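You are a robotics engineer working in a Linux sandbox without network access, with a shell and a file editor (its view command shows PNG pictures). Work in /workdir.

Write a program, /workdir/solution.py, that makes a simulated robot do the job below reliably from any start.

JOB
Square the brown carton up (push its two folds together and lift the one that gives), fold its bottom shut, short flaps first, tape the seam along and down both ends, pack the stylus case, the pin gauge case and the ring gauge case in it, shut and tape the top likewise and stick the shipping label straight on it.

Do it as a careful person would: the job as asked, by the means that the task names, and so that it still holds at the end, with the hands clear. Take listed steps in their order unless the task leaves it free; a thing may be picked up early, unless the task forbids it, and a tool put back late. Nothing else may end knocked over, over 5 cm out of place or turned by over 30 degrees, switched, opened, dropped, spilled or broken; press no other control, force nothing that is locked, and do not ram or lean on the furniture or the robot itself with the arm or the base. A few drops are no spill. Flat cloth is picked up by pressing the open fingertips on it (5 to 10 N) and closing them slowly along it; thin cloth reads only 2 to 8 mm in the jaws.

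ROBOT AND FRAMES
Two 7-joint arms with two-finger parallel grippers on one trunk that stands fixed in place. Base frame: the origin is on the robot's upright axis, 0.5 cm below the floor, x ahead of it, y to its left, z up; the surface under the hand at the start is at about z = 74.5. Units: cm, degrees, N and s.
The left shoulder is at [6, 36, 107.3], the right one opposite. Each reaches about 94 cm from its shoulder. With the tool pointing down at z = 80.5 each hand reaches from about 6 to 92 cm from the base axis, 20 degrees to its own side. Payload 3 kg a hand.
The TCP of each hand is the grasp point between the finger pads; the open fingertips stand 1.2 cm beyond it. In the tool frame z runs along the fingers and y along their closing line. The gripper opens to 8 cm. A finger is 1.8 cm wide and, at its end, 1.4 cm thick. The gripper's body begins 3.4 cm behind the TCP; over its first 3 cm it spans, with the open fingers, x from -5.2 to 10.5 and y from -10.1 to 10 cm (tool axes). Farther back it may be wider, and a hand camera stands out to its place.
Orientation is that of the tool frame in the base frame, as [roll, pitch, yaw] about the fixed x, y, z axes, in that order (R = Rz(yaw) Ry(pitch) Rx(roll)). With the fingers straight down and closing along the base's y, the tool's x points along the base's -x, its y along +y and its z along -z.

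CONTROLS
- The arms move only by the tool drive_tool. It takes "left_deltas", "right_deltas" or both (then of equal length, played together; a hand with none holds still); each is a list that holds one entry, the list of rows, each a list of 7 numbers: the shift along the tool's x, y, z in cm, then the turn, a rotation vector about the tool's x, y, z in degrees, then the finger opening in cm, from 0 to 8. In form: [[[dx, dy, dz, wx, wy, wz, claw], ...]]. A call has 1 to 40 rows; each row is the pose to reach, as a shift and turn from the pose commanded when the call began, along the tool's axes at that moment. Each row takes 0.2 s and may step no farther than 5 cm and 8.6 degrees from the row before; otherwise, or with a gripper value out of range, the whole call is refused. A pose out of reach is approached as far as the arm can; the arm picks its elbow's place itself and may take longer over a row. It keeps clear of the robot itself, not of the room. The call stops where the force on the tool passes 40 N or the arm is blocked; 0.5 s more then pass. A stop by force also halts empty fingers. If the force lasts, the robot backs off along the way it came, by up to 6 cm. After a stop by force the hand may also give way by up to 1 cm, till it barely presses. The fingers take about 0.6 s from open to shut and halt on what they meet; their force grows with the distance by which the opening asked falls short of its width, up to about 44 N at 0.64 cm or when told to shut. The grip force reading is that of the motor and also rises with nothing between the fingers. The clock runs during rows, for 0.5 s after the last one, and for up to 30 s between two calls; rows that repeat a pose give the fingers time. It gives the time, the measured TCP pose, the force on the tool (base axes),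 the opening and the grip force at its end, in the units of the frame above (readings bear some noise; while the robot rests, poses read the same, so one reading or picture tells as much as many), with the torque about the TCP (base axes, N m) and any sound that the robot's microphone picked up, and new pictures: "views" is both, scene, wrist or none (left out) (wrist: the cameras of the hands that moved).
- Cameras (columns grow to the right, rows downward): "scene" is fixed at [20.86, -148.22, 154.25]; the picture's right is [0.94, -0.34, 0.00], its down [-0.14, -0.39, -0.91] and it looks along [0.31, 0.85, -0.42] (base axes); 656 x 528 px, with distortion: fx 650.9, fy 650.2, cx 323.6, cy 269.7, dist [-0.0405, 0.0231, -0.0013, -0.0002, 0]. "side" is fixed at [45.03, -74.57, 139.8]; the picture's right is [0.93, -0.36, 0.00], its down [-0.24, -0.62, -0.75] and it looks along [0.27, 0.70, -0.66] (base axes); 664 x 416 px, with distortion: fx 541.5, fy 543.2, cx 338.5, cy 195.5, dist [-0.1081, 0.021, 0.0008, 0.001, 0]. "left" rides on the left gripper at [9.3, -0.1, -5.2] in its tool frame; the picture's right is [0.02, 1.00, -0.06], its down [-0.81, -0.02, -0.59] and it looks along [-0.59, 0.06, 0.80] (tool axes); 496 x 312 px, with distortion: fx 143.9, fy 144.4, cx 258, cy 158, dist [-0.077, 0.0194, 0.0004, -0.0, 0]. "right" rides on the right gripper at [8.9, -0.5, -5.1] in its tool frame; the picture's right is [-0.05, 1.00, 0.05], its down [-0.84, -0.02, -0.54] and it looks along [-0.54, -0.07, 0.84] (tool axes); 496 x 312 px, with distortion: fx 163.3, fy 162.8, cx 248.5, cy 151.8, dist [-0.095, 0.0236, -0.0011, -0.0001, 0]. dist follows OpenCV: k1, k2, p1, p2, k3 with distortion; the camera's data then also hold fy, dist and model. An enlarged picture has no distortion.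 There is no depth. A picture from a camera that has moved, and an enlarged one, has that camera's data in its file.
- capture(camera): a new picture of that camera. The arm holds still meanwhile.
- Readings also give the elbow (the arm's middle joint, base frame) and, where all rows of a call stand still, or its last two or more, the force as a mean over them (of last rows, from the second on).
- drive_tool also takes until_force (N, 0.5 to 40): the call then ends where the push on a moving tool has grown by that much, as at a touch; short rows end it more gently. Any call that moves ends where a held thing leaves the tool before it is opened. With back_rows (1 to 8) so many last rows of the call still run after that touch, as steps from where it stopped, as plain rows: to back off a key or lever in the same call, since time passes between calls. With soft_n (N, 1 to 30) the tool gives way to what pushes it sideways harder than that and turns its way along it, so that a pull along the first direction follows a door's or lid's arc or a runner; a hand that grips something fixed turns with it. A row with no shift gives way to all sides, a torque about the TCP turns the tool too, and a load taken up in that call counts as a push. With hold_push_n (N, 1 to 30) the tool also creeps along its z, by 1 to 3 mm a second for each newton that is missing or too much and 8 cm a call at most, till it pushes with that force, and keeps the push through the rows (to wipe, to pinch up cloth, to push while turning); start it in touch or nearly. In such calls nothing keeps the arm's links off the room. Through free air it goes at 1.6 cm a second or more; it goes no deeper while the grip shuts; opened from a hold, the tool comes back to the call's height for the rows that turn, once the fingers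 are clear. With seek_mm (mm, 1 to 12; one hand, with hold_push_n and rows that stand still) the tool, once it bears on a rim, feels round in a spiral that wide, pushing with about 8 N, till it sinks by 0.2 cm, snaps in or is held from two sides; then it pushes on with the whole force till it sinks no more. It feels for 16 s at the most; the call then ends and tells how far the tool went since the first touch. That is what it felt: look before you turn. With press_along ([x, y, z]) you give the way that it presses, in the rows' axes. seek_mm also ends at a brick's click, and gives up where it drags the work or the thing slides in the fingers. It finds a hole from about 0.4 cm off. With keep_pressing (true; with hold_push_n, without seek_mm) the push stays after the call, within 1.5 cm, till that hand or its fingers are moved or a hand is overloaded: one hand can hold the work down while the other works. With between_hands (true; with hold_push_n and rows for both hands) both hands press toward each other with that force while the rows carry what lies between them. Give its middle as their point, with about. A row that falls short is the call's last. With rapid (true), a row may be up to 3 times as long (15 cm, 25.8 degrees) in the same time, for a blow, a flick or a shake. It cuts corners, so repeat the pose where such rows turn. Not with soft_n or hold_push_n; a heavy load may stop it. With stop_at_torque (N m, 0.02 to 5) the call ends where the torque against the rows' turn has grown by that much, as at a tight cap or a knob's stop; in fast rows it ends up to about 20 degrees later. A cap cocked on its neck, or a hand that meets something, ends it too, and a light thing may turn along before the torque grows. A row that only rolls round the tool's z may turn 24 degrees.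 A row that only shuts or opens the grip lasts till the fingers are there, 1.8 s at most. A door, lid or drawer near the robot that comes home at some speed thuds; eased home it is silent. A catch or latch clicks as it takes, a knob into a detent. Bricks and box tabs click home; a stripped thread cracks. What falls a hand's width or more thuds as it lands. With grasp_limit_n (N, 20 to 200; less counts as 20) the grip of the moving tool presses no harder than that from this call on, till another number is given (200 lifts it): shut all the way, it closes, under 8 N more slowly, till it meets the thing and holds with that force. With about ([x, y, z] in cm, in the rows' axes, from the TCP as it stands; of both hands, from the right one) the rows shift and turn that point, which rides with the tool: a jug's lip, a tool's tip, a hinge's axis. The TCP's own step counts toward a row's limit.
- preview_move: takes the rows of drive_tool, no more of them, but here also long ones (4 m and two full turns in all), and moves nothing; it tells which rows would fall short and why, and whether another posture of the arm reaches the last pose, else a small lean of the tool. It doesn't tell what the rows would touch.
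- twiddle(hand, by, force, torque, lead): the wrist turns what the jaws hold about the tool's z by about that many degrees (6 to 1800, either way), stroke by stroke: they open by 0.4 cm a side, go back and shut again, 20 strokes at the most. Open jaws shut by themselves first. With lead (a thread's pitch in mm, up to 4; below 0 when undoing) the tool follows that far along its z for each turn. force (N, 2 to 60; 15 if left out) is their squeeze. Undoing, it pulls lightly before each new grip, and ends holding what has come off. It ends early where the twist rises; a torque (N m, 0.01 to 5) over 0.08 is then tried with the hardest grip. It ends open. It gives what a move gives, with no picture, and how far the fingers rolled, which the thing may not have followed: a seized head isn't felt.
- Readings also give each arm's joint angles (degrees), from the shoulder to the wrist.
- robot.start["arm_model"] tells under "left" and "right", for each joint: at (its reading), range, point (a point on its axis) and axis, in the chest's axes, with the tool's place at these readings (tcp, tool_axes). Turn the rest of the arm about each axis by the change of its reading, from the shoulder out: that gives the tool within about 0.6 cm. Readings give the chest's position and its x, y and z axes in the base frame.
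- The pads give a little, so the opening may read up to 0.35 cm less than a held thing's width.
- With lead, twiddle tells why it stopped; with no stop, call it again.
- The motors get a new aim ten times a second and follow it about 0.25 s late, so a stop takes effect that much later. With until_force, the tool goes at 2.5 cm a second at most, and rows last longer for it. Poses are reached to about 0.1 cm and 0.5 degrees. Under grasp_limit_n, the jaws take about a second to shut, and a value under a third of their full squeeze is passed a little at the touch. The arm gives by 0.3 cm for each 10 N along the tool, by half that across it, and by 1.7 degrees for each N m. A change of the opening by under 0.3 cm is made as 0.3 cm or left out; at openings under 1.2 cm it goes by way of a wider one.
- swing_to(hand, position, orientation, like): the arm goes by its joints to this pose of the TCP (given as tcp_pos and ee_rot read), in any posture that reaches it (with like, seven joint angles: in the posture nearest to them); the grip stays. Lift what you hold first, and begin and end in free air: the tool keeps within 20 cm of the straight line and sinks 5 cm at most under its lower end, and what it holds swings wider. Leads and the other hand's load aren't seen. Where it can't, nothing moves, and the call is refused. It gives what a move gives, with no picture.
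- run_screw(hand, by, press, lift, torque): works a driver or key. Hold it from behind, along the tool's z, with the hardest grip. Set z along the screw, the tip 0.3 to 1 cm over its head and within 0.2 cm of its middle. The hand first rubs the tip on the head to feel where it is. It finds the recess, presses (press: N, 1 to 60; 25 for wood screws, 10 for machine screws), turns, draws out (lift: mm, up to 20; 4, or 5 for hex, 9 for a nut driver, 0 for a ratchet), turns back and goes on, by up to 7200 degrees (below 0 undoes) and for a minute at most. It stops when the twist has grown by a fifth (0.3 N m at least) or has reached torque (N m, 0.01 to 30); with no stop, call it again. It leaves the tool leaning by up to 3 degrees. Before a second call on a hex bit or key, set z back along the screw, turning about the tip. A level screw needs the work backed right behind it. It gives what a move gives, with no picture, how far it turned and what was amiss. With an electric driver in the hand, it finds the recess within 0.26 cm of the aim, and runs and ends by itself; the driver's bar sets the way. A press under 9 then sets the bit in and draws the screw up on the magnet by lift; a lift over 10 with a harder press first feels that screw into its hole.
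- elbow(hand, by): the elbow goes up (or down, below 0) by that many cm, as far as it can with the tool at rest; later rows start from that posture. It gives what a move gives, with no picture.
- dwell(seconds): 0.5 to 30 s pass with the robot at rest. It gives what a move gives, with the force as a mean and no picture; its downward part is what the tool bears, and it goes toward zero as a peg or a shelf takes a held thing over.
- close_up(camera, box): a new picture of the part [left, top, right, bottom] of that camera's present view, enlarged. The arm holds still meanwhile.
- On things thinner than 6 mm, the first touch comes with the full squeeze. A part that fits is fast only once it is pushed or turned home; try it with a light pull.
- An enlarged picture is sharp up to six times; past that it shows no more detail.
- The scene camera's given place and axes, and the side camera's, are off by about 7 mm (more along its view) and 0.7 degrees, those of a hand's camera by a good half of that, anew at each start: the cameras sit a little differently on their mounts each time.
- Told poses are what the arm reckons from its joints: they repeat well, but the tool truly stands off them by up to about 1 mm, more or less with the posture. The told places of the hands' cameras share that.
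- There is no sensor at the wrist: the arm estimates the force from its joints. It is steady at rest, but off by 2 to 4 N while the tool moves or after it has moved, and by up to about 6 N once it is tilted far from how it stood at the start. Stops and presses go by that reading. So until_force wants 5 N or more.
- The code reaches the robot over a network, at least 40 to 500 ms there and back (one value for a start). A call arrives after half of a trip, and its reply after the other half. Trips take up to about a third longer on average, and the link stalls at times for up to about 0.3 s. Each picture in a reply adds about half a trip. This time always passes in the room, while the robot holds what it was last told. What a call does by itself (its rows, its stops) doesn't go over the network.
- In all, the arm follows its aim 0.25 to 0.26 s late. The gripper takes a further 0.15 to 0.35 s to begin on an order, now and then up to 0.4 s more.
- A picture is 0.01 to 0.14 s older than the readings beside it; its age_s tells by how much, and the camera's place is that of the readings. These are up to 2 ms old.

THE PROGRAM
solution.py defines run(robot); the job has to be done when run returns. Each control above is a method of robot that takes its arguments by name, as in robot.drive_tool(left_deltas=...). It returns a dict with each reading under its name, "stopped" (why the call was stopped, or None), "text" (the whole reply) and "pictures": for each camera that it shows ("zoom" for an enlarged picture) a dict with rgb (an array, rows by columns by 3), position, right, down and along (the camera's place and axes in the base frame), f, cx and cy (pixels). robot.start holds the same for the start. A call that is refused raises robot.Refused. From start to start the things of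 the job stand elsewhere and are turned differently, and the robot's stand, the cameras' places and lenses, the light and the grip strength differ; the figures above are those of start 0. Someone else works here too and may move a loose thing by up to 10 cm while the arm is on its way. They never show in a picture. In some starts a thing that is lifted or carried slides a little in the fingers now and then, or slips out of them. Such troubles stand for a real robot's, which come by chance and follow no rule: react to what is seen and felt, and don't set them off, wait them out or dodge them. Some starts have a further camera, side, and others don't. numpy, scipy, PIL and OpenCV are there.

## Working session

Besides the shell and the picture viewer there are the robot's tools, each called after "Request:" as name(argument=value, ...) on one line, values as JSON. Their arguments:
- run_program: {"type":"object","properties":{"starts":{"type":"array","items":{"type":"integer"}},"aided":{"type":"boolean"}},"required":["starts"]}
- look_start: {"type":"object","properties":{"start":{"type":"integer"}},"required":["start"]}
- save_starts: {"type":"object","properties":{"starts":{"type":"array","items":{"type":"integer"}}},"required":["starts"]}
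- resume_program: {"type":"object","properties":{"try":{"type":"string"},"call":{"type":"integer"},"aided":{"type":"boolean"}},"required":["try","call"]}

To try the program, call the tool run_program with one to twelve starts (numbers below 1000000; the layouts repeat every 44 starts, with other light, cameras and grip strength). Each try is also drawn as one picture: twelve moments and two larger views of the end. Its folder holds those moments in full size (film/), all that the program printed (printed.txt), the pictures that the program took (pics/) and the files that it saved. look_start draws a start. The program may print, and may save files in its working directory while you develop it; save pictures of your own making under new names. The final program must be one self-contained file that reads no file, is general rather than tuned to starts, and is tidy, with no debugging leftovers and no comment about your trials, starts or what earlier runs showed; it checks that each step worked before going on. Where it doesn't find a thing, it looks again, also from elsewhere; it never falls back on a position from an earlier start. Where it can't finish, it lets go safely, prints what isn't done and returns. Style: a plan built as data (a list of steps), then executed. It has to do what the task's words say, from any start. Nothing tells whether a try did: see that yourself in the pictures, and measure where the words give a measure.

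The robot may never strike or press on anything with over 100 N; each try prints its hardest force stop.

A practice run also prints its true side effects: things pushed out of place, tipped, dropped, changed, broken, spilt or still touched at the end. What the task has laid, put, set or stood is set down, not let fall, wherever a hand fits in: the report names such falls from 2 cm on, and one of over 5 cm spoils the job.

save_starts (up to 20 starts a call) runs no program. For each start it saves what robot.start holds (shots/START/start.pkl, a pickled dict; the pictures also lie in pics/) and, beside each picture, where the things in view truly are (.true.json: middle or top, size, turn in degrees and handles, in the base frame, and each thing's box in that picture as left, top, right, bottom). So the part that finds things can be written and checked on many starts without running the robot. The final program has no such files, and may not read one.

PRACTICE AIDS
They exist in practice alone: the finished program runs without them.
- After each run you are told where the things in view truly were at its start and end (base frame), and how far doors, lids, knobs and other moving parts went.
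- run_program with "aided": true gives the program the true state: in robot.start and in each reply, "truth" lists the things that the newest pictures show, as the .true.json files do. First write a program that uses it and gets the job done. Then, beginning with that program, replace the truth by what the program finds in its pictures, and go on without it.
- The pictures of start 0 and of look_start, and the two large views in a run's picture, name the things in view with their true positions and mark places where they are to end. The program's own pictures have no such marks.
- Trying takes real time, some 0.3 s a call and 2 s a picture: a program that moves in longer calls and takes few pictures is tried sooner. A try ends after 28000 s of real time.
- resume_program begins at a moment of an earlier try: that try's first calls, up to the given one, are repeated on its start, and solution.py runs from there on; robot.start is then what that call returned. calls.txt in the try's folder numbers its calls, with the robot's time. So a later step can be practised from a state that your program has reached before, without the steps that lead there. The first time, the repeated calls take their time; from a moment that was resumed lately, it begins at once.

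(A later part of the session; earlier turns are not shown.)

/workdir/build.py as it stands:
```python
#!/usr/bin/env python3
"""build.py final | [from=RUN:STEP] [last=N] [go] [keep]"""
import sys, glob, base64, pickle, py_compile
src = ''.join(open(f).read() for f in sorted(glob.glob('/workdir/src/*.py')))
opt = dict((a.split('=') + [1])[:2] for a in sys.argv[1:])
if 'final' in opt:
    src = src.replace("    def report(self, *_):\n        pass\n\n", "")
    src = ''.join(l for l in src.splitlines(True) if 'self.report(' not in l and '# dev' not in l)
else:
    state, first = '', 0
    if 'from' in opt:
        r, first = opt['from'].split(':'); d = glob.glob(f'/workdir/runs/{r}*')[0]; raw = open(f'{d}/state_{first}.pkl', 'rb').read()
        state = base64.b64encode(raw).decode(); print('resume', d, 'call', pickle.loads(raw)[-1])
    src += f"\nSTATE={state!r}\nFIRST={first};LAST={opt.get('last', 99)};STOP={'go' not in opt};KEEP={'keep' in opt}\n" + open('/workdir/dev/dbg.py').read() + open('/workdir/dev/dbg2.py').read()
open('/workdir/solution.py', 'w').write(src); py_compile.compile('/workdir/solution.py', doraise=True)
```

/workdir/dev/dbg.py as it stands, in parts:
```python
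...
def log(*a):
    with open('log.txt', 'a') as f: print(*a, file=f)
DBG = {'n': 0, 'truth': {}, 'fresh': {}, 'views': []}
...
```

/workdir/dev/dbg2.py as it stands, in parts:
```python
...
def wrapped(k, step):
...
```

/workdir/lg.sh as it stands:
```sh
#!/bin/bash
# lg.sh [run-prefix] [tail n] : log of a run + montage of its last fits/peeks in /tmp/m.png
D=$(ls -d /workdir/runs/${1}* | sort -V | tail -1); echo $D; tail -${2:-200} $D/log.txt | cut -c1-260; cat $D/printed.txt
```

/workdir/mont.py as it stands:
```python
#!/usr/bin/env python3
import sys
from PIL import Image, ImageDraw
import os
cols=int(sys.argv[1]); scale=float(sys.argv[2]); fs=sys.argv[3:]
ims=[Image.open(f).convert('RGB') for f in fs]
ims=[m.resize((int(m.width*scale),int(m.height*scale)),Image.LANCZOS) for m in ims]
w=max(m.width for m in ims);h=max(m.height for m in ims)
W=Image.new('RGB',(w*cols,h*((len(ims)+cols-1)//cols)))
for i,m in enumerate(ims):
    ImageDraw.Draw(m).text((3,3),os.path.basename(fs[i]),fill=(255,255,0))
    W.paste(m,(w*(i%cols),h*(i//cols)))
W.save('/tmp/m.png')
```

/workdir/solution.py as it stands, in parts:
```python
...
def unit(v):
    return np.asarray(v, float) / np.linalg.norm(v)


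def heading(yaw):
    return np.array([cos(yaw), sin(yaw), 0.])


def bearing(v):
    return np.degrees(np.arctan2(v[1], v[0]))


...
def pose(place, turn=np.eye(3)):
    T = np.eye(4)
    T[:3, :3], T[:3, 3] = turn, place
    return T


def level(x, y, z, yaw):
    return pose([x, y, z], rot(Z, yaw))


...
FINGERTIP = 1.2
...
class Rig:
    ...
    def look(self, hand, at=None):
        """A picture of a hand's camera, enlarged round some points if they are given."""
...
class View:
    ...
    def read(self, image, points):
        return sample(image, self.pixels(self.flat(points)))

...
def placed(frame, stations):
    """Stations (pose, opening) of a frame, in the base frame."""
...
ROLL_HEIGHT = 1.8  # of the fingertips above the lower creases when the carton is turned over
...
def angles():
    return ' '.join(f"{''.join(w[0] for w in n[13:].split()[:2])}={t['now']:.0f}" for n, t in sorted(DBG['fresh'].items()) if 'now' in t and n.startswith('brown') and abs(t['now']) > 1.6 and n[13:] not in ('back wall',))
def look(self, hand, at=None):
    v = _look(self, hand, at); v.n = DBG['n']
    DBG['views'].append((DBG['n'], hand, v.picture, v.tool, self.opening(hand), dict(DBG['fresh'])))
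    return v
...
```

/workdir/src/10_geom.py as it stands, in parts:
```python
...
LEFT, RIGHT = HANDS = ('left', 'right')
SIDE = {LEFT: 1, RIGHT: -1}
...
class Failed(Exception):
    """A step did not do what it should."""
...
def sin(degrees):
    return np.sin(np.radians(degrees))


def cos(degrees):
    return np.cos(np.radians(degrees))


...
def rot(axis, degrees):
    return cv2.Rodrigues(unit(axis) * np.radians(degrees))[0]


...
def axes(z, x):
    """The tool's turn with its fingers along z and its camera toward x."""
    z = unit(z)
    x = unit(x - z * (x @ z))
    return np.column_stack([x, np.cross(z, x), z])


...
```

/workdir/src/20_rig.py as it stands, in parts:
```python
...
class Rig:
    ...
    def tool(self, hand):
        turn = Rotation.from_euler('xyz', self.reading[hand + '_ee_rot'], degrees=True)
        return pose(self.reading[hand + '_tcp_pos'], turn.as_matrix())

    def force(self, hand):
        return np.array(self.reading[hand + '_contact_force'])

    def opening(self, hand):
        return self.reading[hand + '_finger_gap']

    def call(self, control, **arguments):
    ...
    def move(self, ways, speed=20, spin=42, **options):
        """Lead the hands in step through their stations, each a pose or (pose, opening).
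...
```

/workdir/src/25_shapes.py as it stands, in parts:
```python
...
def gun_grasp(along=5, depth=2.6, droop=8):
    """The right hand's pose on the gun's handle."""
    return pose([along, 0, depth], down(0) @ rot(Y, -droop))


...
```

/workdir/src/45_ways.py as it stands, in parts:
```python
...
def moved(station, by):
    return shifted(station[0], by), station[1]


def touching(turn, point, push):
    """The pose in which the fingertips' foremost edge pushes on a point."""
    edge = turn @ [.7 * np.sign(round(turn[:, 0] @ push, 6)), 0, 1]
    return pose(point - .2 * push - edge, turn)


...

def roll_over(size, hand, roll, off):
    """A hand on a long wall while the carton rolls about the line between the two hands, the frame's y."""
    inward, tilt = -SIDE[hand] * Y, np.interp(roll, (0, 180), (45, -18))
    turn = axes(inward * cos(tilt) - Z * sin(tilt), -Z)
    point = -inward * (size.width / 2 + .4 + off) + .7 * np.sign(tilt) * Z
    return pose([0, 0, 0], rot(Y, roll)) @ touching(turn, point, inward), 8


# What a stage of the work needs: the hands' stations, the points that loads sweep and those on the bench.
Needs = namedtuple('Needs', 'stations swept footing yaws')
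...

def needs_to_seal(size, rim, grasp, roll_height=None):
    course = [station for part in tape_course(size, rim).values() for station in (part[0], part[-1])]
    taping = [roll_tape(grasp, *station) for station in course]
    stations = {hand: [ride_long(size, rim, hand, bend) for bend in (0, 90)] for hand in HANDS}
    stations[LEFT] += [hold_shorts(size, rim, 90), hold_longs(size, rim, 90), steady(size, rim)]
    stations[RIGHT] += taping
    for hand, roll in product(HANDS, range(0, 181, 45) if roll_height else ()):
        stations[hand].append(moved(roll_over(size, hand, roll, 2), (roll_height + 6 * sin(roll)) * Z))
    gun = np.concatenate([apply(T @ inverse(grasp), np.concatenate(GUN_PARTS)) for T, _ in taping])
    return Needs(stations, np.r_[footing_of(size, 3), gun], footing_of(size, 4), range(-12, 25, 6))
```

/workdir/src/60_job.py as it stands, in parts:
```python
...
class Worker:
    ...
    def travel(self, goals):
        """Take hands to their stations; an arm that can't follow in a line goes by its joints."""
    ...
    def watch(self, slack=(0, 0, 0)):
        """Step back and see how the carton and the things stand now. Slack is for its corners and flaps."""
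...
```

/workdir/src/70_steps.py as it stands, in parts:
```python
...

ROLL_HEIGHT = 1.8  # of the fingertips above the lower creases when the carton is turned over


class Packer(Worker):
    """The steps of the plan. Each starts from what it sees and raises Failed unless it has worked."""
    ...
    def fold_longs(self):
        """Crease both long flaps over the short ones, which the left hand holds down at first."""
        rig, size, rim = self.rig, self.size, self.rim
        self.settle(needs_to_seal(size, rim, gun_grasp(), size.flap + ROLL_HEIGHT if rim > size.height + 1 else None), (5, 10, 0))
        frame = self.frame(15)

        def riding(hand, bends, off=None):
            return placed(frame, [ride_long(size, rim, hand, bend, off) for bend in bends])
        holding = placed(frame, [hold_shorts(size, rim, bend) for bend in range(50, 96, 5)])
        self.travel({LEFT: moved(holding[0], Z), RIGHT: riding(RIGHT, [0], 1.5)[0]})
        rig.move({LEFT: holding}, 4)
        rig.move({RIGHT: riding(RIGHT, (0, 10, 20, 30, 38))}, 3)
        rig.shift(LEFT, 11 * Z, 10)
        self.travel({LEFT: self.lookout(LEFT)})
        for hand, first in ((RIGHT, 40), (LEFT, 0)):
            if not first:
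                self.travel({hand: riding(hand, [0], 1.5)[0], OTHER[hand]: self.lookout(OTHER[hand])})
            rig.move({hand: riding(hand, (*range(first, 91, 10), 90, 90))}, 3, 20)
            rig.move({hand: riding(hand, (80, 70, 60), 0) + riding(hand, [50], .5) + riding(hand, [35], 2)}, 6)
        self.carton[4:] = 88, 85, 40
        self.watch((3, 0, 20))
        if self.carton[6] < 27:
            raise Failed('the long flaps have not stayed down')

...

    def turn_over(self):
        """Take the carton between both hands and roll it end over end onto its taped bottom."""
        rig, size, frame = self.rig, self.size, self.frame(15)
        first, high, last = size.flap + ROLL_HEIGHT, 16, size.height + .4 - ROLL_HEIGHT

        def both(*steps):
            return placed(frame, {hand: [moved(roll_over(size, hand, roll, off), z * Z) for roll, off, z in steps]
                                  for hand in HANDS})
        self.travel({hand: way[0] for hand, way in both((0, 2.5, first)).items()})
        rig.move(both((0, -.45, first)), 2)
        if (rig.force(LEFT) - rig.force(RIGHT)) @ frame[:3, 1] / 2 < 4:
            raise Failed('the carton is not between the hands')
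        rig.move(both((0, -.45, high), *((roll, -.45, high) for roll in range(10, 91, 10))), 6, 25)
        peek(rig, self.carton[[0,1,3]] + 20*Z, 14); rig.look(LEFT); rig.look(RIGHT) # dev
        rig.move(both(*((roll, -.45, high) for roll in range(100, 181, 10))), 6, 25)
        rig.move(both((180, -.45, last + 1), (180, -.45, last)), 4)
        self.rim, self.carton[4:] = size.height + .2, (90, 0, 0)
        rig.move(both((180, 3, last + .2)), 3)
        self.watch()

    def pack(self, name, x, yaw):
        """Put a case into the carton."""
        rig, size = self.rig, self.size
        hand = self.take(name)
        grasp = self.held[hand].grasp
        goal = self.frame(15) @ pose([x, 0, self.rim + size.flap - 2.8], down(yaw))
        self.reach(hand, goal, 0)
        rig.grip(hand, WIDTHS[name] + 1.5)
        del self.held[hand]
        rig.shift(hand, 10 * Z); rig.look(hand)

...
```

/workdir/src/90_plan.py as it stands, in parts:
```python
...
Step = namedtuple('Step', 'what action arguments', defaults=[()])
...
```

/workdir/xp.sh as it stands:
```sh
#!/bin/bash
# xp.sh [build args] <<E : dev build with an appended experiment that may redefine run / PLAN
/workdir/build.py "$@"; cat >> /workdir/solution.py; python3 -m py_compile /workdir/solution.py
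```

Request:
resume_program(try="070_start2", call=139, aided=true)

```text
start 2: the program ran to its end; ended at 391 s after 24 calls; force stops 0; side effects: none; picture: runs/073_start2/film.png
truly, at the start (base frame, cm): brown carton middle [64.6, -13.0, 75.0], turned -87.0 degrees; stylus case middle [64.8, 15.0, 76.2], turned -15.0 degrees; brown carton inside top [60.2, -13.2, 82.4], turned -87.0 degrees; pin gauge case middle [62.2, 3.1, 76.4], turned -134.0 degrees; ring gauge case middle [76.2, 5.6, 76.5], turned -95.0 degrees; shipping label middle [86.7, 12.5, 82.4], turned -100.0 degrees; brown carton back bottom flap middle [56.6, -27.9, 75.9], turned to 0.0 degrees (shut 90.0, open 0.0); brown carton right bottom flap middle [57.2, -30.5, 75.3], turned to -0.0 degrees (shut 90.0, open 0.0); brown carton back wall middle [65.3, -27.4, 75.9], turned to 178.0 degrees (shut 90.0, open 0.0); brown carton right wall middle [65.5, -30.1, 75.3], turned to 2.0 degrees (shut 90.0, open 0.0); brown carton front bottom flap middle [55.9, -13.5, 75.0], turned to 0.0 degrees (shut 90.0, open 0.0); brown carton left bottom flap middle [56.1, -10.8, 75.7], turned to 0.0 degrees (shut 90.0, open 0.0); brown carton back top flap middle [74.0, -27.0, 75.9], turned to 0.0 degrees (shut 90.0, open 0.0); brown carton right top flap middle [73.8, -29.6, 75.3], turned to -0.0 degrees (shut 90.0, open 0.0); brown carton left wall middle [64.5, -10.4, 75.7], turned to 2.0 degrees (shut 90.0, open 0.0); brown carton front top flap middle [73.3, -12.6, 75.0], turned to 0.0 degrees (shut 90.0, open 0.0)
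truly, at the end (base frame, cm): brown carton middle [52.6, -14.7, 87.2], turned -156.0 degrees; stylus case middle [64.8, 15.0, 76.2], turned -15.0 degrees; brown carton inside top [55.5, -21.4, 91.6], turned -156.0 degrees; pin gauge case middle [62.2, 3.1, 76.4], turned -134.0 degrees; ring gauge case middle [76.2, 5.6, 76.5], turned -95.0 degrees; shipping label middle [86.7, 12.5, 82.4], turned -100.0 degrees; brown carton back wall middle [58.4, -28.3, 87.2], turned to 90.6 degrees (shut 90.0, open 0.0); brown carton back top flap middle [58.3, -28.2, 78.5], turned to 1.1 degrees (shut 90.0, open 0.0); brown carton front top flap middle [52.6, -14.7, 78.5], turned to 0.5 degrees (shut 90.0, open 0.0); brown carton back bottom flap middle [56.9, -24.9, 92.2], turned to 90.2 degrees (shut 90.0, open 0.0); brown carton front bottom flap middle [54.0, -18.0, 92.2], turned to 90.2 degrees (shut 90.0, open 0.0); brown carton right bottom flap middle [49.6, -24.0, 91.8], turned to 89.9 degrees (shut 90.0, open 0.0); brown carton left bottom flap middle [61.3, -18.9, 91.8], turned to 89.9 degrees (shut 90.0, open 0.0); brown carton right wall middle [46.3, -25.5, 87.2], turned to 89.4 degrees (shut 90.0, open 0.0); brown carton left wall middle [64.6, -17.5, 87.2], turned to 89.4 degrees (shut 90.0, open 0.0); brown carton right top flap middle [46.3, -25.5, 78.9], turned to -0.0 degrees (shut 90.0, open 0.0)
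truly, parts that move: brown carton back bottom flap turns from 90 (shut) to 0 (open) degrees: 0 at the start, 0 to 90.3 on the way, 90.2 at the end; brown carton right bottom flap turns from 90 (shut) to 0 (open) degrees: -0 at the start, -0 to 90 on the way, 89.9 at the end; brown carton back wall turns from 90 (shut) to 0 (open) degrees: 178 at the start, 90.6 to 178 on the way, 90.6 at the end; brown carton right wall turns from 90 (shut) to 0 (open) degrees: 2 at the start, 2 to 89.4 on the way, 89.4 at the end; brown carton front bottom flap turns from 90 (shut) to 0 (open) degrees: 0 at the start, 0 to 90.3 on the way, 90.2 at the end; brown carton left bottom flap turns from 90 (shut) to 0 (open) degrees: 0 at the start, 0 to 90 on the way, 89.9 at the end; brown carton back top flap turns from 90 (shut) to 0 (open) degrees: 0 at the start, 0 to 1.2 on the way, 1.1 at the end; brown carton right top flap turns from 90 (shut) to 0 (open) degrees: -0 at the start, -0 to -0 on the way, -0 at the end
```

```bash
cd /workdir && ./lg.sh 07 40 | sed 's/bb=.*//'
```

```text
/workdir/runs/073_start2
== 8 x (call 139)
tilt 45 8 {}
#140 t=354.4 l:[ 50.8 -11 85.2] e=0.15 F=[-2 1 1] g=8.0 r:[ 59.9 -31.9 85.1] e=0.14 F=[0 2 1] g=8.0 
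#141 t=356.8 l:[ 51.9 -13.2 85 ] e=0.49 F=[-7 13 1] g=8.0 r:[ 59 -29.8 85.2] e=0.61 F=[ 6 -10 1] g=8.0 
#142 t=358.4 l:[ 52 -13.2 87.1] e=0.47 F=[-7 14 -0] g=8.0 r:[ 59 -29.9 87.2] e=0.66 F=[ 6 -12 1] g=8.0 
    true {'top': [55.5, -21.5, 91.6], 'yaw': -156.0}
#144 t=360.4 l:[ 51.8 -13.2 85 ] e=0.48 F=[-7 14 1] g=8.0 r:[ 59 -29.8 85.2] e=0.63 F=[ 6 -12 1] g=8.0 
#145 t=362.1 l:[ 50.8 -11.1 85.1] e=0.16 F=[-1 1 0] g=8.0 r:[ 60 -31.9 85.1] e=0.08 F=[-1 2 0] g=8.0 
tilt 45 8 {}
#146 t=363.7 l:[ 50.8 -11.1 85.1] e=0.15 F=[-1 1 -0] g=8.0 r:[ 60 -31.9 85.1] e=0.09 F=[-0 2 -0] g=8.0 
#147 t=366.0 l:[ 51.9 -13.2 85 ] e=0.46 F=[-7 14 2] g=8.0 r:[ 59 -29.9 85.2] e=0.67 F=[ 6 -10 0] g=8.0 
#148 t=367.6 l:[ 51.9 -13.2 87.1] e=0.47 F=[-6 13 -1] g=8.0 r:[ 59.1 -29.8 87.1] e=0.63 F=[ 5 -11 -0] g=8.0 
    true {'top': [55.5, -21.5, 91.6], 'yaw': -156.0}
#150 t=369.5 l:[ 51.9 -13.2 85 ] e=0.50 F=[-7 14 -0] g=8.0 r:[ 59 -29.8 85.2] e=0.60 F=[ 6 -10 1] g=8.0 
#151 t=371.3 l:[ 50.8 -11 85.2] e=0.14 F=[-1 0 0] g=8.0 r:[ 60 -31.9 85.2] e=0.12 F=[-0 2 -1] g=8.0 
tilt 25 8 {}
#152 t=373.2 l:[ 50.8 -11.1 85.8] e=0.18 F=[-1 1 0] g=8.0 r:[ 60 -32 85.7] e=0.09 F=[2 4 2] g=8.0 
#153 t=375.6 l:[ 51.8 -13.2 85.6] e=0.45 F=[-7 12 1] g=8.0 r:[ 59 -29.8 85.8] e=0.62 F=[ 6 -10 1] g=8.0 
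#154 t=377.2 l:[ 51.8 -13.2 87.6] e=0.45 F=[-7 12 0] g=8.0 r:[ 59 -29.8 87.8] e=0.60 F=[ 6 -9 0] g=8.0 
    true {'top': [55.5, -21.5, 91.6], 'yaw': -156.0}
#156 t=379.1 l:[ 51.9 -13.2 85.6] e=0.49 F=[-7 14 0] g=8.0 r:[ 59 -29.8 85.8] e=0.61 F=[ 6 -11 0] g=8.0 
#157 t=380.9 l:[ 50.8 -11.1 85.8] e=0.18 F=[-2 2 0] g=8.0 r:[ 60 -32 85.7] e=0.10 F=[2 3 0] g=8.0 
tilt 45 0 {}
#158 t=382.9 l:[ 50.8 -11 85.2] e=0.13 F=[-2 2 1] g=0.0 r:[ 60 -32 85.1] e=0.10 F=[ 1 1 -0] g=0.0 
#159 t=385.2 l:[ 51.9 -13.2 85 ] e=0.51 F=[-7 13 -0] g=0.0 r:[ 59 -29.8 85.2] e=0.60 F=[ 6 -10 0] g=0.0 
#160 t=386.8 l:[ 52 -13.2 87 ] e=0.51 F=[-7 14 -1] g=0.0 r:[ 59.1 -29.8 87.2] e=0.63 F=[ 6 -10 0] g=0.0 
    true {'top': [55.5, -21.5, 91.6], 'yaw': -156.0}
#162 t=388.7 l:[ 51.9 -13.1 85.1] e=0.54 F=[-7 14 -0] g=0.0 r:[ 59 -29.8 85.2] e=0.61 F=[ 5 -10 0] g=0.0 
#163 t=390.5 l:[ 50.7 -11 85.2] e=0.13 F=[-1 0 0] g=0.0 r:[ 59.9 -32 85.1] e=0.11 F=[-0 2 1] g=0.0 
== end (call 163)
```

```bash
cd /workdir && ./xp.sh from=070:8 <<'E'
def tr(rig, *a):
    rig.call('capture', camera='scene')
    t = DBG['fresh'].get('brown carton inside') or {}
    log('>>', *a, t.get('top'), t.get('yaw'), rig.force(LEFT), rig.force(RIGHT))
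def x(self):
    rig, size, frame = self.rig, self.size, self.frame(15)
    def st(hand, tilt, yaw, cam, off, z, g):
        inward = -SIDE[hand] * Y
        turn = rot(Z, SIDE[hand] * yaw) @ axes(inward * cos(tilt) - Z * sin(tilt), cam * Z)
        return frame @ touching(turn, -inward * (size.width / 2 + .4 + off + (g / 2 + 1.1) * abs(sin(yaw))) + z * Z, inward), g
    last = 0
    for tilt, yaw, cam, g, z, opt in ((45, 10, -1, 4, 12, {}), (12, 0, -1, 8, 13, {}), (45, 0, -1, 8, 11, dict(between_hands=True, hold_push_n=12)), (45, 0, 1, 8, 14.2, {}), (20, 0, 1, 8, 13, {}), (20, 10, 1, 4, 13, {}), (0, 0, 1, 8, 14, {})):
        def both(off, dz): return {h: st(h, tilt, yaw, cam, off, z + dz, g) for h in HANDS}
        try:
            self.travel(both(2.5, 0)) if cam != last else rig.move({h: [s] * 4 for h, s in both(2.5, 0).items()}, 6)
            last = cam
            rig.move(both(-.45, 0), 2)
            rig.move(both(-.45, 1.5), 3, **opt); tr(rig, tilt, yaw, cam, g, opt)
            rig.move(both(-.45, 0), 3)
        except Failed as e: log('>>', e)
        rig.move(both(2.5, 0), 3)
PLAN=[wrapped(8, Step('x', x))]
E
```

```text
resume /workdir/runs/070_start2 call 139
```

Request:
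resume_program(try="070_start2", call=139, aided=true)

```text
start 2: the program ran to its end; ended at 365 s after 10 calls; force stops 0; side effects: none; picture: runs/074_start2/film.png
truly, at the start (base frame, cm): brown carton middle [64.6, -13.0, 75.0], turned -87.0 degrees; stylus case middle [64.8, 15.0, 76.2], turned -15.0 degrees; brown carton inside top [60.2, -13.2, 82.4], turned -87.0 degrees; pin gauge case middle [62.2, 3.1, 76.4], turned -134.0 degrees; ring gauge case middle [76.2, 5.6, 76.5], turned -95.0 degrees; shipping label middle [86.7, 12.5, 82.4], turned -100.0 degrees; brown carton back bottom flap middle [56.6, -27.9, 75.9], turned to 0.0 degrees (shut 90.0, open 0.0); brown carton right bottom flap middle [57.2, -30.5, 75.3], turned to -0.0 degrees (shut 90.0, open 0.0); brown carton back wall middle [65.3, -27.4, 75.9], turned to 178.0 degrees (shut 90.0, open 0.0); brown carton right wall middle [65.5, -30.1, 75.3], turned to 2.0 degrees (shut 90.0, open 0.0); brown carton front bottom flap middle [55.9, -13.5, 75.0], turned to 0.0 degrees (shut 90.0, open 0.0); brown carton left bottom flap middle [56.1, -10.8, 75.7], turned to 0.0 degrees (shut 90.0, open 0.0); brown carton back top flap middle [74.0, -27.0, 75.9], turned to 0.0 degrees (shut 90.0, open 0.0); brown carton right top flap middle [73.8, -29.6, 75.3], turned to -0.0 degrees (shut 90.0, open 0.0); brown carton left wall middle [64.5, -10.4, 75.7], turned to 2.0 degrees (shut 90.0, open 0.0); brown carton front top flap middle [73.3, -12.6, 75.0], turned to 0.0 degrees (shut 90.0, open 0.0)
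truly, at the end (base frame, cm): brown carton middle [52.6, -14.6, 87.2], turned -157.0 degrees; stylus case middle [64.8, 15.0, 76.2], turned -15.0 degrees; brown carton inside top [55.5, -21.4, 91.6], turned -157.0 degrees; pin gauge case middle [62.2, 3.1, 76.4], turned -134.0 degrees; ring gauge case middle [76.2, 5.6, 76.5], turned -95.0 degrees; shipping label middle [86.7, 12.5, 82.4], turned -100.0 degrees; brown carton back wall middle [58.3, -28.3, 87.2], turned to 90.6 degrees (shut 90.0, open 0.0); brown carton back bottom flap middle [56.9, -24.9, 92.2], turned to 90.3 degrees (shut 90.0, open 0.0); brown carton front bottom flap middle [54.0, -18.0, 92.2], turned to 90.3 degrees (shut 90.0, open 0.0); brown carton back top flap middle [58.3, -28.2, 78.5], turned to 1.1 degrees (shut 90.0, open 0.0); brown carton front top flap middle [52.6, -14.7, 78.5], turned to 0.4 degrees (shut 90.0, open 0.0); brown carton right bottom flap middle [49.6, -24.0, 91.8], turned to 89.9 degrees (shut 90.0, open 0.0); brown carton left bottom flap middle [61.2, -18.9, 91.8], turned to 89.9 degrees (shut 90.0, open 0.0); brown carton right wall middle [46.2, -25.5, 87.2], turned to 89.4 degrees (shut 90.0, open 0.0); brown carton left wall middle [64.6, -17.5, 87.2], turned to 89.4 degrees (shut 90.0, open 0.0); brown carton right top flap middle [46.2, -25.4, 78.9], turned to -0.0 degrees (shut 90.0, open 0.0)
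truly, parts that move: brown carton back bottom flap turns from 90 (shut) to 0 (open) degrees: 0 at the start, 0 to 90.3 on the way, 90.3 at the end; brown carton right bottom flap turns from 90 (shut) to 0 (open) degrees: -0 at the start, -0 to 90 on the way, 89.9 at the end; brown carton back wall turns from 90 (shut) to 0 (open) degrees: 178 at the start, 90.6 to 178 on the way, 90.6 at the end; brown carton right wall turns from 90 (shut) to 0 (open) degrees: 2 at the start, 2 to 89.4 on the way, 89.4 at the end; brown carton front bottom flap turns from 90 (shut) to 0 (open) degrees: 0 at the start, 0 to 90.3 on the way, 90.3 at the end; brown carton left bottom flap turns from 90 (shut) to 0 (open) degrees: 0 at the start, 0 to 90 on the way, 89.9 at the end; brown carton back top flap turns from 90 (shut) to 0 (open) degrees: 0 at the start, 0 to 1.2 on the way, 1.1 at the end; brown carton right top flap turns from 90 (shut) to 0 (open) degrees: -0 at the start, -0 to -0 on the way, -0 at the end
```

```bash
cd /workdir && ./lg.sh 07 80 | sed 's/bb=.*//' | grep -E '>>|!!'
```

```text
>> 45 10 -1 4 {} [55.6, -21.5, 91.6] -156.0 [-6.  11.7  0.1] [ 3.9 -9.3  0.8]
>> a pose is out of reach
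!! OutOfReach('a pose is out of reach') ['x:1742', 'move:197', 'drive:1647', 'drive:216']
```

```bash
cd /workdir && ./lg.sh 07 80 | sed 's/bb=.*rw=89//'; ls runs/074*/film; ./mont.py 2 1 runs/074*/film/11*
```

```text
/workdir/runs/074_start2
== 8 x (call 139)
#140 t=354.6 l:[ 50.4 -10.7 87.2] e=0.17 F=[-2 1 1] g=4.0 q=[ 2 48 56 125 40 -31 -70] r:[ 60 -32.5 87.1] e=0.06 F=[0 3 1] g=4.0  
#141 t=356.9 l:[ 51.5 -13 87.1] e=0.28 F=[-6 12 1] g=4.0 q=[ 7 48 51 119 43 -28 -72] r:[ 59 -30.3 87.2] e=0.53 F=[ 6 -7 0] g=4.0  
#142 t=358.3 l:[ 51.5 -13 88.6] e=0.26 F=[-6 12 0] g=4.0 r:[ 59 -30.3 88.7] e=0.54 F=[ 4 -9 1] g=4.0  
>> 45 10 -1 4 {} [55.6, -21.5, 91.6] -156.0 [-6.  11.7  0.1] [ 3.9 -9.3  0.8]
#144 t=360.1 l:[ 51.4 -13 87.1] e=0.27 F=[-6 11 1] g=4.0 q=[ 8 47 51 119 43 -27 -71] r:[ 59 -30.3 87.2] e=0.54 F=[ 6 -7 2] g=4.0  
#145 t=361.8 l:[ 50.4 -10.7 87.2] e=0.16 F=[-1 0 -0] g=4.0 q=[ 2 47 55 125 39 -31 -69] r:[ 60 -32.5 87.1] e=0.11 F=[ 0 2 -0] g=4.0  
#146 t=363.3 l:[ 50.5 -10.7 87.2] e=0.44 F=[-3 1 0] g=8.0 q=[ 10 42 37 130 2 -33 -30] r:[ 60 -32.2 87.2] e=0.35 F=[0 2 1] g=8.0  left hand out of reach, approached as far as the arm can: row 2 (row 2: joint 6 at its end (1 is
>> a pose is out of reach
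#147 t=364.5 l:[ 50.6 -10.7 87.4] e=0.34 F=[-3 1 0] g=8.0 q=[ -1 49 50 129 8 -33 -46] r:[ 59.9 -32.2 87.2] e=0.35 F=[-1 2 1] g=8.0  left hand out of reach, approached as far as the arm can: row 1 (row 1: joint 6 at its end (1
!! OutOfReach('a pose is out of reach') ['x:1742', 'move:197', 'drive:1647', 'drive:216']
00_350s.png
01_350s.png
02_359s.png
03_359s.png
04_359s.png
05_359s.png
06_365s.png
07_365s.png
08_365s.png
09_365s.png
10_365s.png
11_365s.png
```

```bash
cd /workdir && ./xp.sh from=070:8 <<'E'
def tr(rig, *a):
    rig.call('capture', camera='scene')
    t = DBG['fresh'].get('brown carton inside') or {}
    log('>>', *a, t.get('top'), t.get('yaw'), rig.force(LEFT), rig.force(RIGHT))
def x(self):
    rig, size, frame = self.rig, self.size, self.frame(15)
    def st(hand, tilt, yaw, cam, off, z, g):
        inward = -SIDE[hand] * Y
        turn = rot(Z, SIDE[hand] * yaw) @ axes(inward * cos(tilt) - Z * sin(tilt), cam * Z)
        return frame @ touching(turn, -inward * (size.width / 2 + .4 + off + (g / 2 + 1.1) * abs(sin(yaw))) + z * Z, inward), g
    last = 0
    for tilt, yaw, cam, g, z, opt in ((45, 0, -1, 8, 11, dict(between_hands=True, hold_push_n=12)), (45, 0, 1, 8, 14.2, {}), (20, 0, 1, 8, 13, {}), (20, 10, 1, 4, 13, {}), (0, 0, 1, 8, 14, {})):
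        def both(off, dz): return {h: st(h, tilt, yaw, cam, off, z + dz, g) for h in HANDS}
        try:
            self.travel(both(2.5, 0)) if cam != last else rig.move({h: [s] * 4 for h, s in both(2.5, 0).items()}, 6)
            last = cam
            rig.move(both(-.45, 0), 2)
            rig.move(both(-.45, 1.5), 3, **opt); tr(rig, tilt, yaw, cam, g, opt)
            rig.move(both(-.45, -.5), 3); tr(rig, 'down')
        except Failed as e: log('>>', e)
        try: rig.move(both(2.5, 0), 3)
        except Failed as e: log('>>', e)
PLAN=[wrapped(8, Step('x', x))]
E
```

```text
resume /workdir/runs/070_start2 call 139
```

Request:
resume_program(try="070_start2", call=139, aided=true)

```text
start 2: the program ran to its end; ended at 407 s after 36 calls; force stops 0; side effects: none; picture: runs/075_start2/film.png
truly, at the start (base frame, cm): brown carton middle [64.6, -13.0, 75.0], turned -87.0 degrees; stylus case middle [64.8, 15.0, 76.2], turned -15.0 degrees; brown carton inside top [60.2, -13.2, 82.4], turned -87.0 degrees; pin gauge case middle [62.2, 3.1, 76.4], turned -134.0 degrees; ring gauge case middle [76.2, 5.6, 76.5], turned -95.0 degrees; shipping label middle [86.7, 12.5, 82.4], turned -100.0 degrees; brown carton back bottom flap middle [56.6, -27.9, 75.9], turned to 0.0 degrees (shut 90.0, open 0.0); brown carton right bottom flap middle [57.2, -30.5, 75.3], turned to -0.0 degrees (shut 90.0, open 0.0); brown carton back wall middle [65.3, -27.4, 75.9], turned to 178.0 degrees (shut 90.0, open 0.0); brown carton right wall middle [65.5, -30.1, 75.3], turned to 2.0 degrees (shut 90.0, open 0.0); brown carton front bottom flap middle [55.9, -13.5, 75.0], turned to 0.0 degrees (shut 90.0, open 0.0); brown carton left bottom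 flap middle [56.1, -10.8, 75.7], turned to 0.0 degrees (shut 90.0, open 0.0); brown carton back top flap middle [74.0, -27.0, 75.9], turned to 0.0 degrees (shut 90.0, open 0.0); brown carton right top flap middle [73.8, -29.6, 75.3], turned to -0.0 degrees (shut 90.0, open 0.0); brown carton left wall middle [64.5, -10.4, 75.7], turned to 2.0 degrees (shut 90.0, open 0.0); brown carton front top flap middle [73.3, -12.6, 75.0], turned to 0.0 degrees (shut 90.0, open 0.0)
truly, at the end (base frame, cm): brown carton middle [52.5, -14.7, 87.2], turned -156.0 degrees; stylus case middle [64.8, 15.0, 76.2], turned -15.0 degrees; brown carton inside top [55.5, -21.4, 91.6], turned -156.0 degrees; pin gauge case middle [62.2, 3.1, 76.4], turned -134.0 degrees; ring gauge case middle [76.2, 5.6, 76.5], turned -95.0 degrees; shipping label middle [86.7, 12.5, 82.4], turned -100.0 degrees; brown carton back wall middle [58.3, -28.3, 87.2], turned to 90.6 degrees (shut 90.0, open 0.0); brown carton front bottom flap middle [54.0, -18.0, 92.2], turned to 90.2 degrees (shut 90.0, open 0.0); brown carton back bottom flap middle [56.9, -24.9, 92.2], turned to 90.2 degrees (shut 90.0, open 0.0); brown carton back top flap middle [58.3, -28.2, 78.5], turned to 0.5 degrees (shut 90.0, open 0.0); brown carton front top flap middle [52.5, -14.7, 78.5], turned to 0.5 degrees (shut 90.0, open 0.0); brown carton right bottom flap middle [49.6, -24.1, 91.8], turned to 89.9 degrees (shut 90.0, open 0.0); brown carton left bottom flap middle [61.2, -18.9, 91.8], turned to 89.9 degrees (shut 90.0, open 0.0); brown carton right wall middle [46.2, -25.5, 87.2], turned to 89.4 degrees (shut 90.0, open 0.0); brown carton left wall middle [64.6, -17.4, 87.2], turned to 89.4 degrees (shut 90.0, open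 0.0); brown carton right top flap middle [46.2, -25.5, 78.9], turned to -0.0 degrees (shut 90.0, open 0.0)
truly, parts that move: brown carton back bottom flap turns from 90 (shut) to 0 (open) degrees: 0 at the start, 0 to 90.3 on the way, 90.2 at the end; brown carton right bottom flap turns from 90 (shut) to 0 (open) degrees: -0 at the start, -0 to 90 on the way, 89.9 at the end; brown carton back wall turns from 90 (shut) to 0 (open) degrees: 178 at the start, 90.6 to 178 on the way, 90.6 at the end; brown carton right wall turns from 90 (shut) to 0 (open) degrees: 2 at the start, 2 to 89.4 on the way, 89.4 at the end; brown carton front bottom flap turns from 90 (shut) to 0 (open) degrees: 0 at the start, 0 to 90.3 on the way, 90.2 at the end; brown carton left bottom flap turns from 90 (shut) to 0 (open) degrees: 0 at the start, 0 to 90 on the way, 89.9 at the end; brown carton back top flap turns from 90 (shut) to 0 (open) degrees: 0 at the start, 0 to 1.2 on the way, 0.5 at the end; brown carton right top flap turns from 90 (shut) to 0 (open) degrees: -0 at the start, -0 to -0 on the way, -0 at the end
```

```bash
cd /workdir && ./lg.sh 07 80 | sed 's/bb=.*//' | grep -E '>>|!!'
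```

```text
>> 45 0 -1 8 {'between_hands': True, 'hold_push_n': 12} [55.5, -21.5, 91.6] -156.0 [-6.2 12.2  0.2] [ 3.7 -9.9  1.1]
>> down [55.5, -21.5, 91.6] -156.0 [-6.7 12.3  1. ] [  5.  -10.5   1.1]
>> 45 0 1 8 {} [55.5, -21.5, 91.6] -156.0 [-7.1 11.2  0.3] [ 5.5 -9.5  0.6]
>> down [55.5, -21.5, 91.6] -156.0 [-7.5 12.   0.9] [ 4.5 -9.3  0. ]
>> 20 0 1 8 {} [55.5, -21.4, 91.6] -156.0 [-6.8 11.9 -0.1] [ 5.5 -8.7  0. ]
>> down [55.5, -21.4, 91.6] -156.0 [-5.9 12.3  0.8] [ 6.2 -7.5  1.4]
>> 20 10 1 4 {} [55.6, -21.5, 91.6] -156.0 [-4.8  9.  -0.2] [ 4.7 -6.6 -1. ]
>> down [55.5, -21.4, 91.6] -157.0 [-4.7  9.   0.7] [ 5.8 -4.1  0.3]
>> 0 0 1 8 {} [55.5, -21.4, 93.0] -156.0 [-7.2 10.7  0.2] [ 5.4 -5.7 -0.9]
>> down [55.5, -21.5, 91.6] -156.0 [-7.7 12.2 10.2] [ 5.4 -8.4  9.9]
```

```bash
cd /workdir && ./xp.sh from=070:8 <<'E'
def tr(rig, *a):
    rig.call('capture', camera='scene')
    t = DBG['fresh'].get('brown carton inside') or {}
    log('>>', *a, t.get('top'), t.get('yaw'), np.round(rig.reading['left_joint angles']), np.round(rig.reading['right_joint angles']), angles())
def straddle(size, hand, tilt, off):
    inward = -SIDE[hand] * heading(45)
    turn = axes(inward * cos(tilt) - Z * sin(tilt), -Z)
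    point = SIDE[hand] * np.array([size.length / 2 + .4, size.width / 2 + .4, 0]) + (1.5 - off) * inward
    return pose(point - turn @ [0, 0, FINGERTIP] - .85 * abs(sin(tilt)) * inward, turn), 3
def x(self):
    rig, size, frame = self.rig, self.size, self.frame(15)
    first, high, last = size.flap + ROLL_HEIGHT, 20, size.height + .4 - ROLL_HEIGHT
    diagonal = unit([size.length + .8, size.width + .8, 0]); d = bearing(diagonal)
    x, y, yaw, z = self.carton[:4]
    def both(*steps):
        return {h: [placed(level(x, y, z + dz, yw) @ pose([0, 0, 0], rot(diagonal, roll)), straddle(size, h, np.interp(roll, (0, 180), (35, -20)), off)) for roll, off, dz, yw in steps] for h in HANDS}
    self.travel({hand: way[0] for hand, way in both((0, 3.5, first, yaw)).items()})
    rig.move(both((0, -.3, first, yaw)), 2); tr(rig); rig.look(LEFT); rig.look(RIGHT)
    rig.move(both((0, -.3, high, yaw), (0, -.3, high, 90 - d)), 6, 20); tr(rig)
    rig.move(both(*((r, -.3, high, 90 - d) for r in range(10, 91, 10))), 6, 25); tr(rig); rig.look(LEFT); rig.look(RIGHT)
    rig.move(both(*((r, -.3, high, 90 - d) for r in range(100, 181, 10))), 6, 25); tr(rig)
    rig.move(both((180, -.3, last, 90 - d)), 4); tr(rig); rig.look(LEFT); rig.look(RIGHT)
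    rig.move(both((180, 3.5, last, 90 - d)), 4); tr(rig)
PLAN=[wrapped(8, Step('x', x))]
E
python3 - <<'E'
import re
s=open('/workdir/solution.py').read()
s=s.replace("both((0, -.3, high, yaw), (0, -.3, high, 90 - d))","both(*((0, -.3, high, w) for w in np.linspace(yaw, 90 - d, 8)))")
open('/workdir/solution.py','w').write(s)
E
```

```text
resume /workdir/runs/070_start2 call 139
```

Request:
resume_program(try="070_start2", call=139, aided=true)

```text
start 2: the program ran to its end; ended at 386 s after 19 calls; force stops 0; side effects: none; picture: runs/076_start2/film.png
truly, at the start (base frame, cm): brown carton middle [64.6, -13.0, 75.0], turned -87.0 degrees; stylus case middle [64.8, 15.0, 76.2], turned -15.0 degrees; brown carton inside top [60.2, -13.2, 82.4], turned -87.0 degrees; pin gauge case middle [62.2, 3.1, 76.4], turned -134.0 degrees; ring gauge case middle [76.2, 5.6, 76.5], turned -95.0 degrees; shipping label middle [86.7, 12.5, 82.4], turned -100.0 degrees; brown carton back bottom flap middle [56.6, -27.9, 75.9], turned to 0.0 degrees (shut 90.0, open 0.0); brown carton right bottom flap middle [57.2, -30.5, 75.3], turned to -0.0 degrees (shut 90.0, open 0.0); brown carton back wall middle [65.3, -27.4, 75.9], turned to 178.0 degrees (shut 90.0, open 0.0); brown carton right wall middle [65.5, -30.1, 75.3], turned to 2.0 degrees (shut 90.0, open 0.0); brown carton front bottom flap middle [55.9, -13.5, 75.0], turned to 0.0 degrees (shut 90.0, open 0.0); brown carton left bottom flap middle [56.1, -10.8, 75.7], turned to 0.0 degrees (shut 90.0, open 0.0); brown carton back top flap middle [74.0, -27.0, 75.9], turned to 0.0 degrees (shut 90.0, open 0.0); brown carton right top flap middle [73.8, -29.6, 75.3], turned to -0.0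 degrees (shut 90.0, open 0.0); brown carton left wall middle [64.5, -10.4, 75.7], turned to 2.0 degrees (shut 90.0, open 0.0); brown carton front top flap middle [73.3, -12.6, 75.0], turned to 0.0 degrees (shut 90.0, open 0.0)
truly, at the end (base frame, cm): brown carton middle [61.4, -17.1, 80.1], turned -54.0 degrees; stylus case middle [64.8, 15.0, 76.2], turned -15.0 degrees; pin gauge case middle [62.2, 3.1, 76.4], turned -134.0 degrees; ring gauge case middle [76.2, 5.6, 76.5], turned -95.0 degrees; shipping label middle [86.7, 12.5, 82.4], turned -100.0 degrees; brown carton right wall middle [61.2, -29.6, 80.1], turned to 89.6 degrees (shut 90.0, open 0.0); brown carton left wall middle [49.5, -13.3, 80.1], turned to 89.6 degrees (shut 90.0, open 0.0); brown carton right top flap middle [61.2, -29.6, 88.4], turned to -0.0 degrees (shut 90.0, open 0.0); brown carton left top flap middle [49.5, -13.3, 88.4], turned to 0.0 degrees (shut 90.0, open 0.0); brown carton back wall middle [49.4, -25.8, 80.1], turned to 90.4 degrees (shut 90.0, open 0.0); brown carton back top flap middle [49.4, -25.8, 88.8], turned to 1.1 degrees (shut 90.0, open 0.0); brown carton front top flap middle [61.3, -17.1, 88.8], turned to 0.4 degrees (shut 90.0, open 0.0); brown carton left bottom flap middle [51.7, -16.3, 75.4], turned to 89.9 degrees (shut 90.0, open 0.0); brown carton right bottom flap middle [59.1, -26.6, 75.4], turned to 89.9 degrees (shut 90.0, open 0.0); brown carton back bottom flap middle [52.4, -23.7, 75.0], turned to 90.2 degrees (shut 90.0, open 0.0); brown carton front bottom flap middle [58.4, -19.3, 75.0], turned to 90.2 degrees (shut 90.0, open 0.0)
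truly, parts that move: brown carton back bottom flap turns from 90 (shut) to 0 (open) degrees: 0 at the start, 0 to 90.3 on the way, 90.2 at the end; brown carton right bottom flap turns from 90 (shut) to 0 (open) degrees: -0 at the start, -0 to 90 on the way, 89.9 at the end; brown carton back wall turns from 90 (shut) to 0 (open) degrees: 178 at the start, 90.4 to 178 on the way, 90.4 at the end; brown carton right wall turns from 90 (shut) to 0 (open) degrees: 2 at the start, 2 to 89.6 on the way, 89.6 at the end; brown carton front bottom flap turns from 90 (shut) to 0 (open) degrees: 0 at the start, 0 to 90.3 on the way, 90.2 at the end; brown carton left bottom flap turns from 90 (shut) to 0 (open) degrees: 0 at the start, 0 to 90 on the way, 89.9 at the end; brown carton back top flap turns from 90 (shut) to 0 (open) degrees: 0 at the start, 0 to 1.2 on the way, 1.1 at the end; brown carton right top flap turns from 90 (shut) to 0 (open) degrees: -0 at the start, -0 to -0 on the way, -0 at the end
```

```bash
cd /workdir && ./lg.sh 07 80 | sed 's/bb=90 fb=90 lb=90//'; cd $(ls -d runs/* | sort -V | tail -1); /workdir/mont.py 3 .7 pics/*scene.png
```

```text
/workdir/runs/076_start2
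== 8 x (call 139)
#140 t=354.8 l:[62.9 -7.2 84.8] e=0.10 F=[-0 -0 0] g=3.0 r:[ 47.8 -35.7 84.7] e=0.13 F=[ 1 3 -0] g=3.0 fb=90 lb=90 lw=89 rb=90 rw=89 
#141 t=357.5 l:[ 61.8 -10.4 84.8] e=0.48 F=[3 6 0] g=3.0 r:[ 49.2 -32.4 84.8] e=0.20 F=[-2 -3 -1] g=3.0 fb=90 lb=90 lw=89 rb=90 rw=89 
>> [55.6, -21.3, 91.6] -157.0 [  29.   48.    0.   86.   68.   60. -126.] [  78.  -77. -116.  151.  -56.   20.  -61.] fb=90 lb=90 lw=89 rb=90 rw=89
#145 t=364.3 l:[55.6 -8.7 95.6] e=0.44 F=[-1 8 0] g=3.0 r:[ 55.3 -34.1 95.6] e=0.29 F=[-0 -5 -0] g=3.0 fb=90 lb=90 lw=89 rb=90 rw=89 
>> [55.5, -21.3, 102.5] -128.0 [  35.   21.    4.  116.   94.   33. -124.] [ 88. -82. -94. 127. -31.  64. -81.] fb=90 lb=90 lw=89 rb=90 rw=89
#147 t=370.9 l:[55.7 -8.9 94.7] e=0.43 F=[-2 8 -2] g=3.0 r:[ 55.6 -33.9 94.9] e=0.28 F=[ 3 -3 1] g=3.0 bb=90 lb=90 lw=90 rb=90 rw=90 
>> [63.2, -21.4, 94.7] -90.0 [ 23.  31.   6. 112. 100.  68. -52.] [  94.  -79. -110.  119.   18.   72.  -28.] bb=90 lb=90 lw=90 rb=90 rw=90
#151 t=378.2 l:[55.4 -8.8 95.3] e=0.33 F=[-2 7 -0] g=3.0 r:[ 55.4 -34.2 95.3] e=0.38 F=[ 2 -4 0] g=3.0 bb=90 lb=90 lw=90 rb=90 rw=90 
>> [55.2, -21.5, 87.1] -54.0 [ 23.  27.   9. 112.  90.  57.  44.] [  93.  -38. -108.  135.   44.   53.   50.] bb=90 lb=90 lw=90 rb=90 rw=90
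#153 t=382.4 l:[55.5 -8.8 83.8] e=0.34 F=[-3 10 3] g=3.1 r:[ 55.4 -34.2 83.8] e=0.37 F=[ 3 -5 -0] g=3.0 bb=90 lb=90 lw=90 rb=90 rw=90 
>> [55.4, -21.4, 75.6] -54.0 [ 23.  41.   8. 107.  94.  58.  34.] [ 105.  -51. -123.  131.   38.   45.   42.] bb=90 lb=90 lw=90 rb=90 rw=90
#157 t=385.4 l:[55.9 -5.4 83.8] e=0.05 F=[-1 1 0] g=3.0 r:[ 54.8 -37.5 83.8] e=0.10 F=[ 1 3 -0] g=3.0  lw=90 rb=90 rw=90 
>> None None [ 21.  40.   7. 110.  93.  60.  33.] [ 103.  -50. -125.  129.   35.   50.   43.]  lw=90 rb=90 rw=90
== end (call 158)
```

```bash
cd /workdir && python3 - <<'E'
import re
p='src/45_ways.py'; s=open(p).read()
a=s.index('def roll_over('); b=s.index('# What a stage of the work needs')
s=s[:a]+'''def roll_over(size, hand, turn, roll, lift, off):
    """The hands astride two opposite corners, while the carton is turned and rolled about that diagonal.

    Only the pads hold on the card, and on a corner they touch it however the fingers are tilted."""
    corner, inward = np.array([size.length / 2 + .4, size.width / 2 + .4, 0]), -SIDE[hand] * heading(45)
    tilt, height = (np.interp(roll, (0, 180), run) for run in ((35, -20), (size.flap + 1.8, size.height - 1.3)))
    fingers = axes(inward * cos(tilt) - Z * sin(tilt), -Z)
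    hold = pose(SIDE[hand] * corner + (1.5 - off - .85 * abs(sin(tilt))) * inward - FINGERTIP * fingers[:, 2], fingers)
    return pose((height + lift) * Z, rot(Z, turn) @ rot(corner, roll)) @ hold, 3


'''+s[b:]
s=s.replace("def needs_to_seal(size, rim, grasp, roll_height=None):","def needs_to_seal(size, rim, grasp):")
s=s.replace('''    for hand, roll in product(HANDS, range(0, 181, 45) if roll_height else ()):
        stations[hand].append(moved(roll_over(size, hand, roll, 2), (roll_height + 6 * sin(roll)) * Z))
''','''    for hand in HANDS if rim > size.height + 1 else ():
        stations[hand] += [roll_over(size, hand, *step) for step in ((0, 0, 0, 3.5), (40, 90, 10, 0), (30, 180, 0, 3.5))]
''')
open(p,'w').write(s)
p='src/70_steps.py'; s=open(p).read()
s=s.replace('''ROLL_HEIGHT = 1.8  # of the fingertips above the lower creases when the carton is turned over


''','')
s=s.replace("needs_to_seal(size, rim, gun_grasp(), size.flap + ROLL_HEIGHT if rim > size.height + 1 else None)","needs_to_seal(size, rim, gun_grasp())")
a=s.index('    def turn_over('); b=s.index('    def pack(')
s=s[:a]+'''    def turn_over(self):
        """Take the carton between both hands and roll it onto its taped bottom."""
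        rig, size, frame = self.rig, self.size, self.frame(15)
        diagonal = bearing(np.add(size, .8))
        turn = 85 - diagonal - self.carton[2]

        def both(*steps):
            return placed(frame, {hand: [roll_over(size, hand, *step) for step in steps] for hand in HANDS})
        self.travel({hand: way[0] for hand, way in both((0, 0, 0, 3.5)).items()})
        idle = rig.squeeze()
        for off in (-.3, -.5, -.7, -.9):
            rig.move(both((0, 0, 0, off)), 2)
            if rig.squeeze() - idle > 6:
                break
        else:
            raise Failed('the carton is not between the hands')
        rig.move(both(*((share * turn, 0, 10, off) for share in np.linspace(0, 1, 8)),
                      *((turn, roll, 10, off) for roll in range(10, 181, 10)),
                      *((turn - back, 180, 10 - back / 2, off) for back in (5, 10, 15))), 6, 25)
        rig.move(both((turn - 15, 180, 0, off)), 2.5)
        rig.move(both((turn - 15, 180, 0, 3.5)), 4)
        self.rim, self.carton[2], self.carton[4:] = size.height + .2, 70 + diagonal, (90, 0, 0)
        self.watch()

'''+s[b:]
open(p,'w').write(s)
p='src/20_rig.py'; s=open(p).read()
s=s.replace('''    def opening(self, hand):''','''    def squeeze(self):
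        """How hard the hands press toward each other."""
        return (self.force(LEFT) - self.force(RIGHT)) @ unit((self.tool(LEFT) - self.tool(RIGHT))[:3, 3]) / 2

    def opening(self, hand):''')
open(p,'w').write(s)
E
./build.py from=070:8
```

```text
resume /workdir/runs/070_start2 call 139
```

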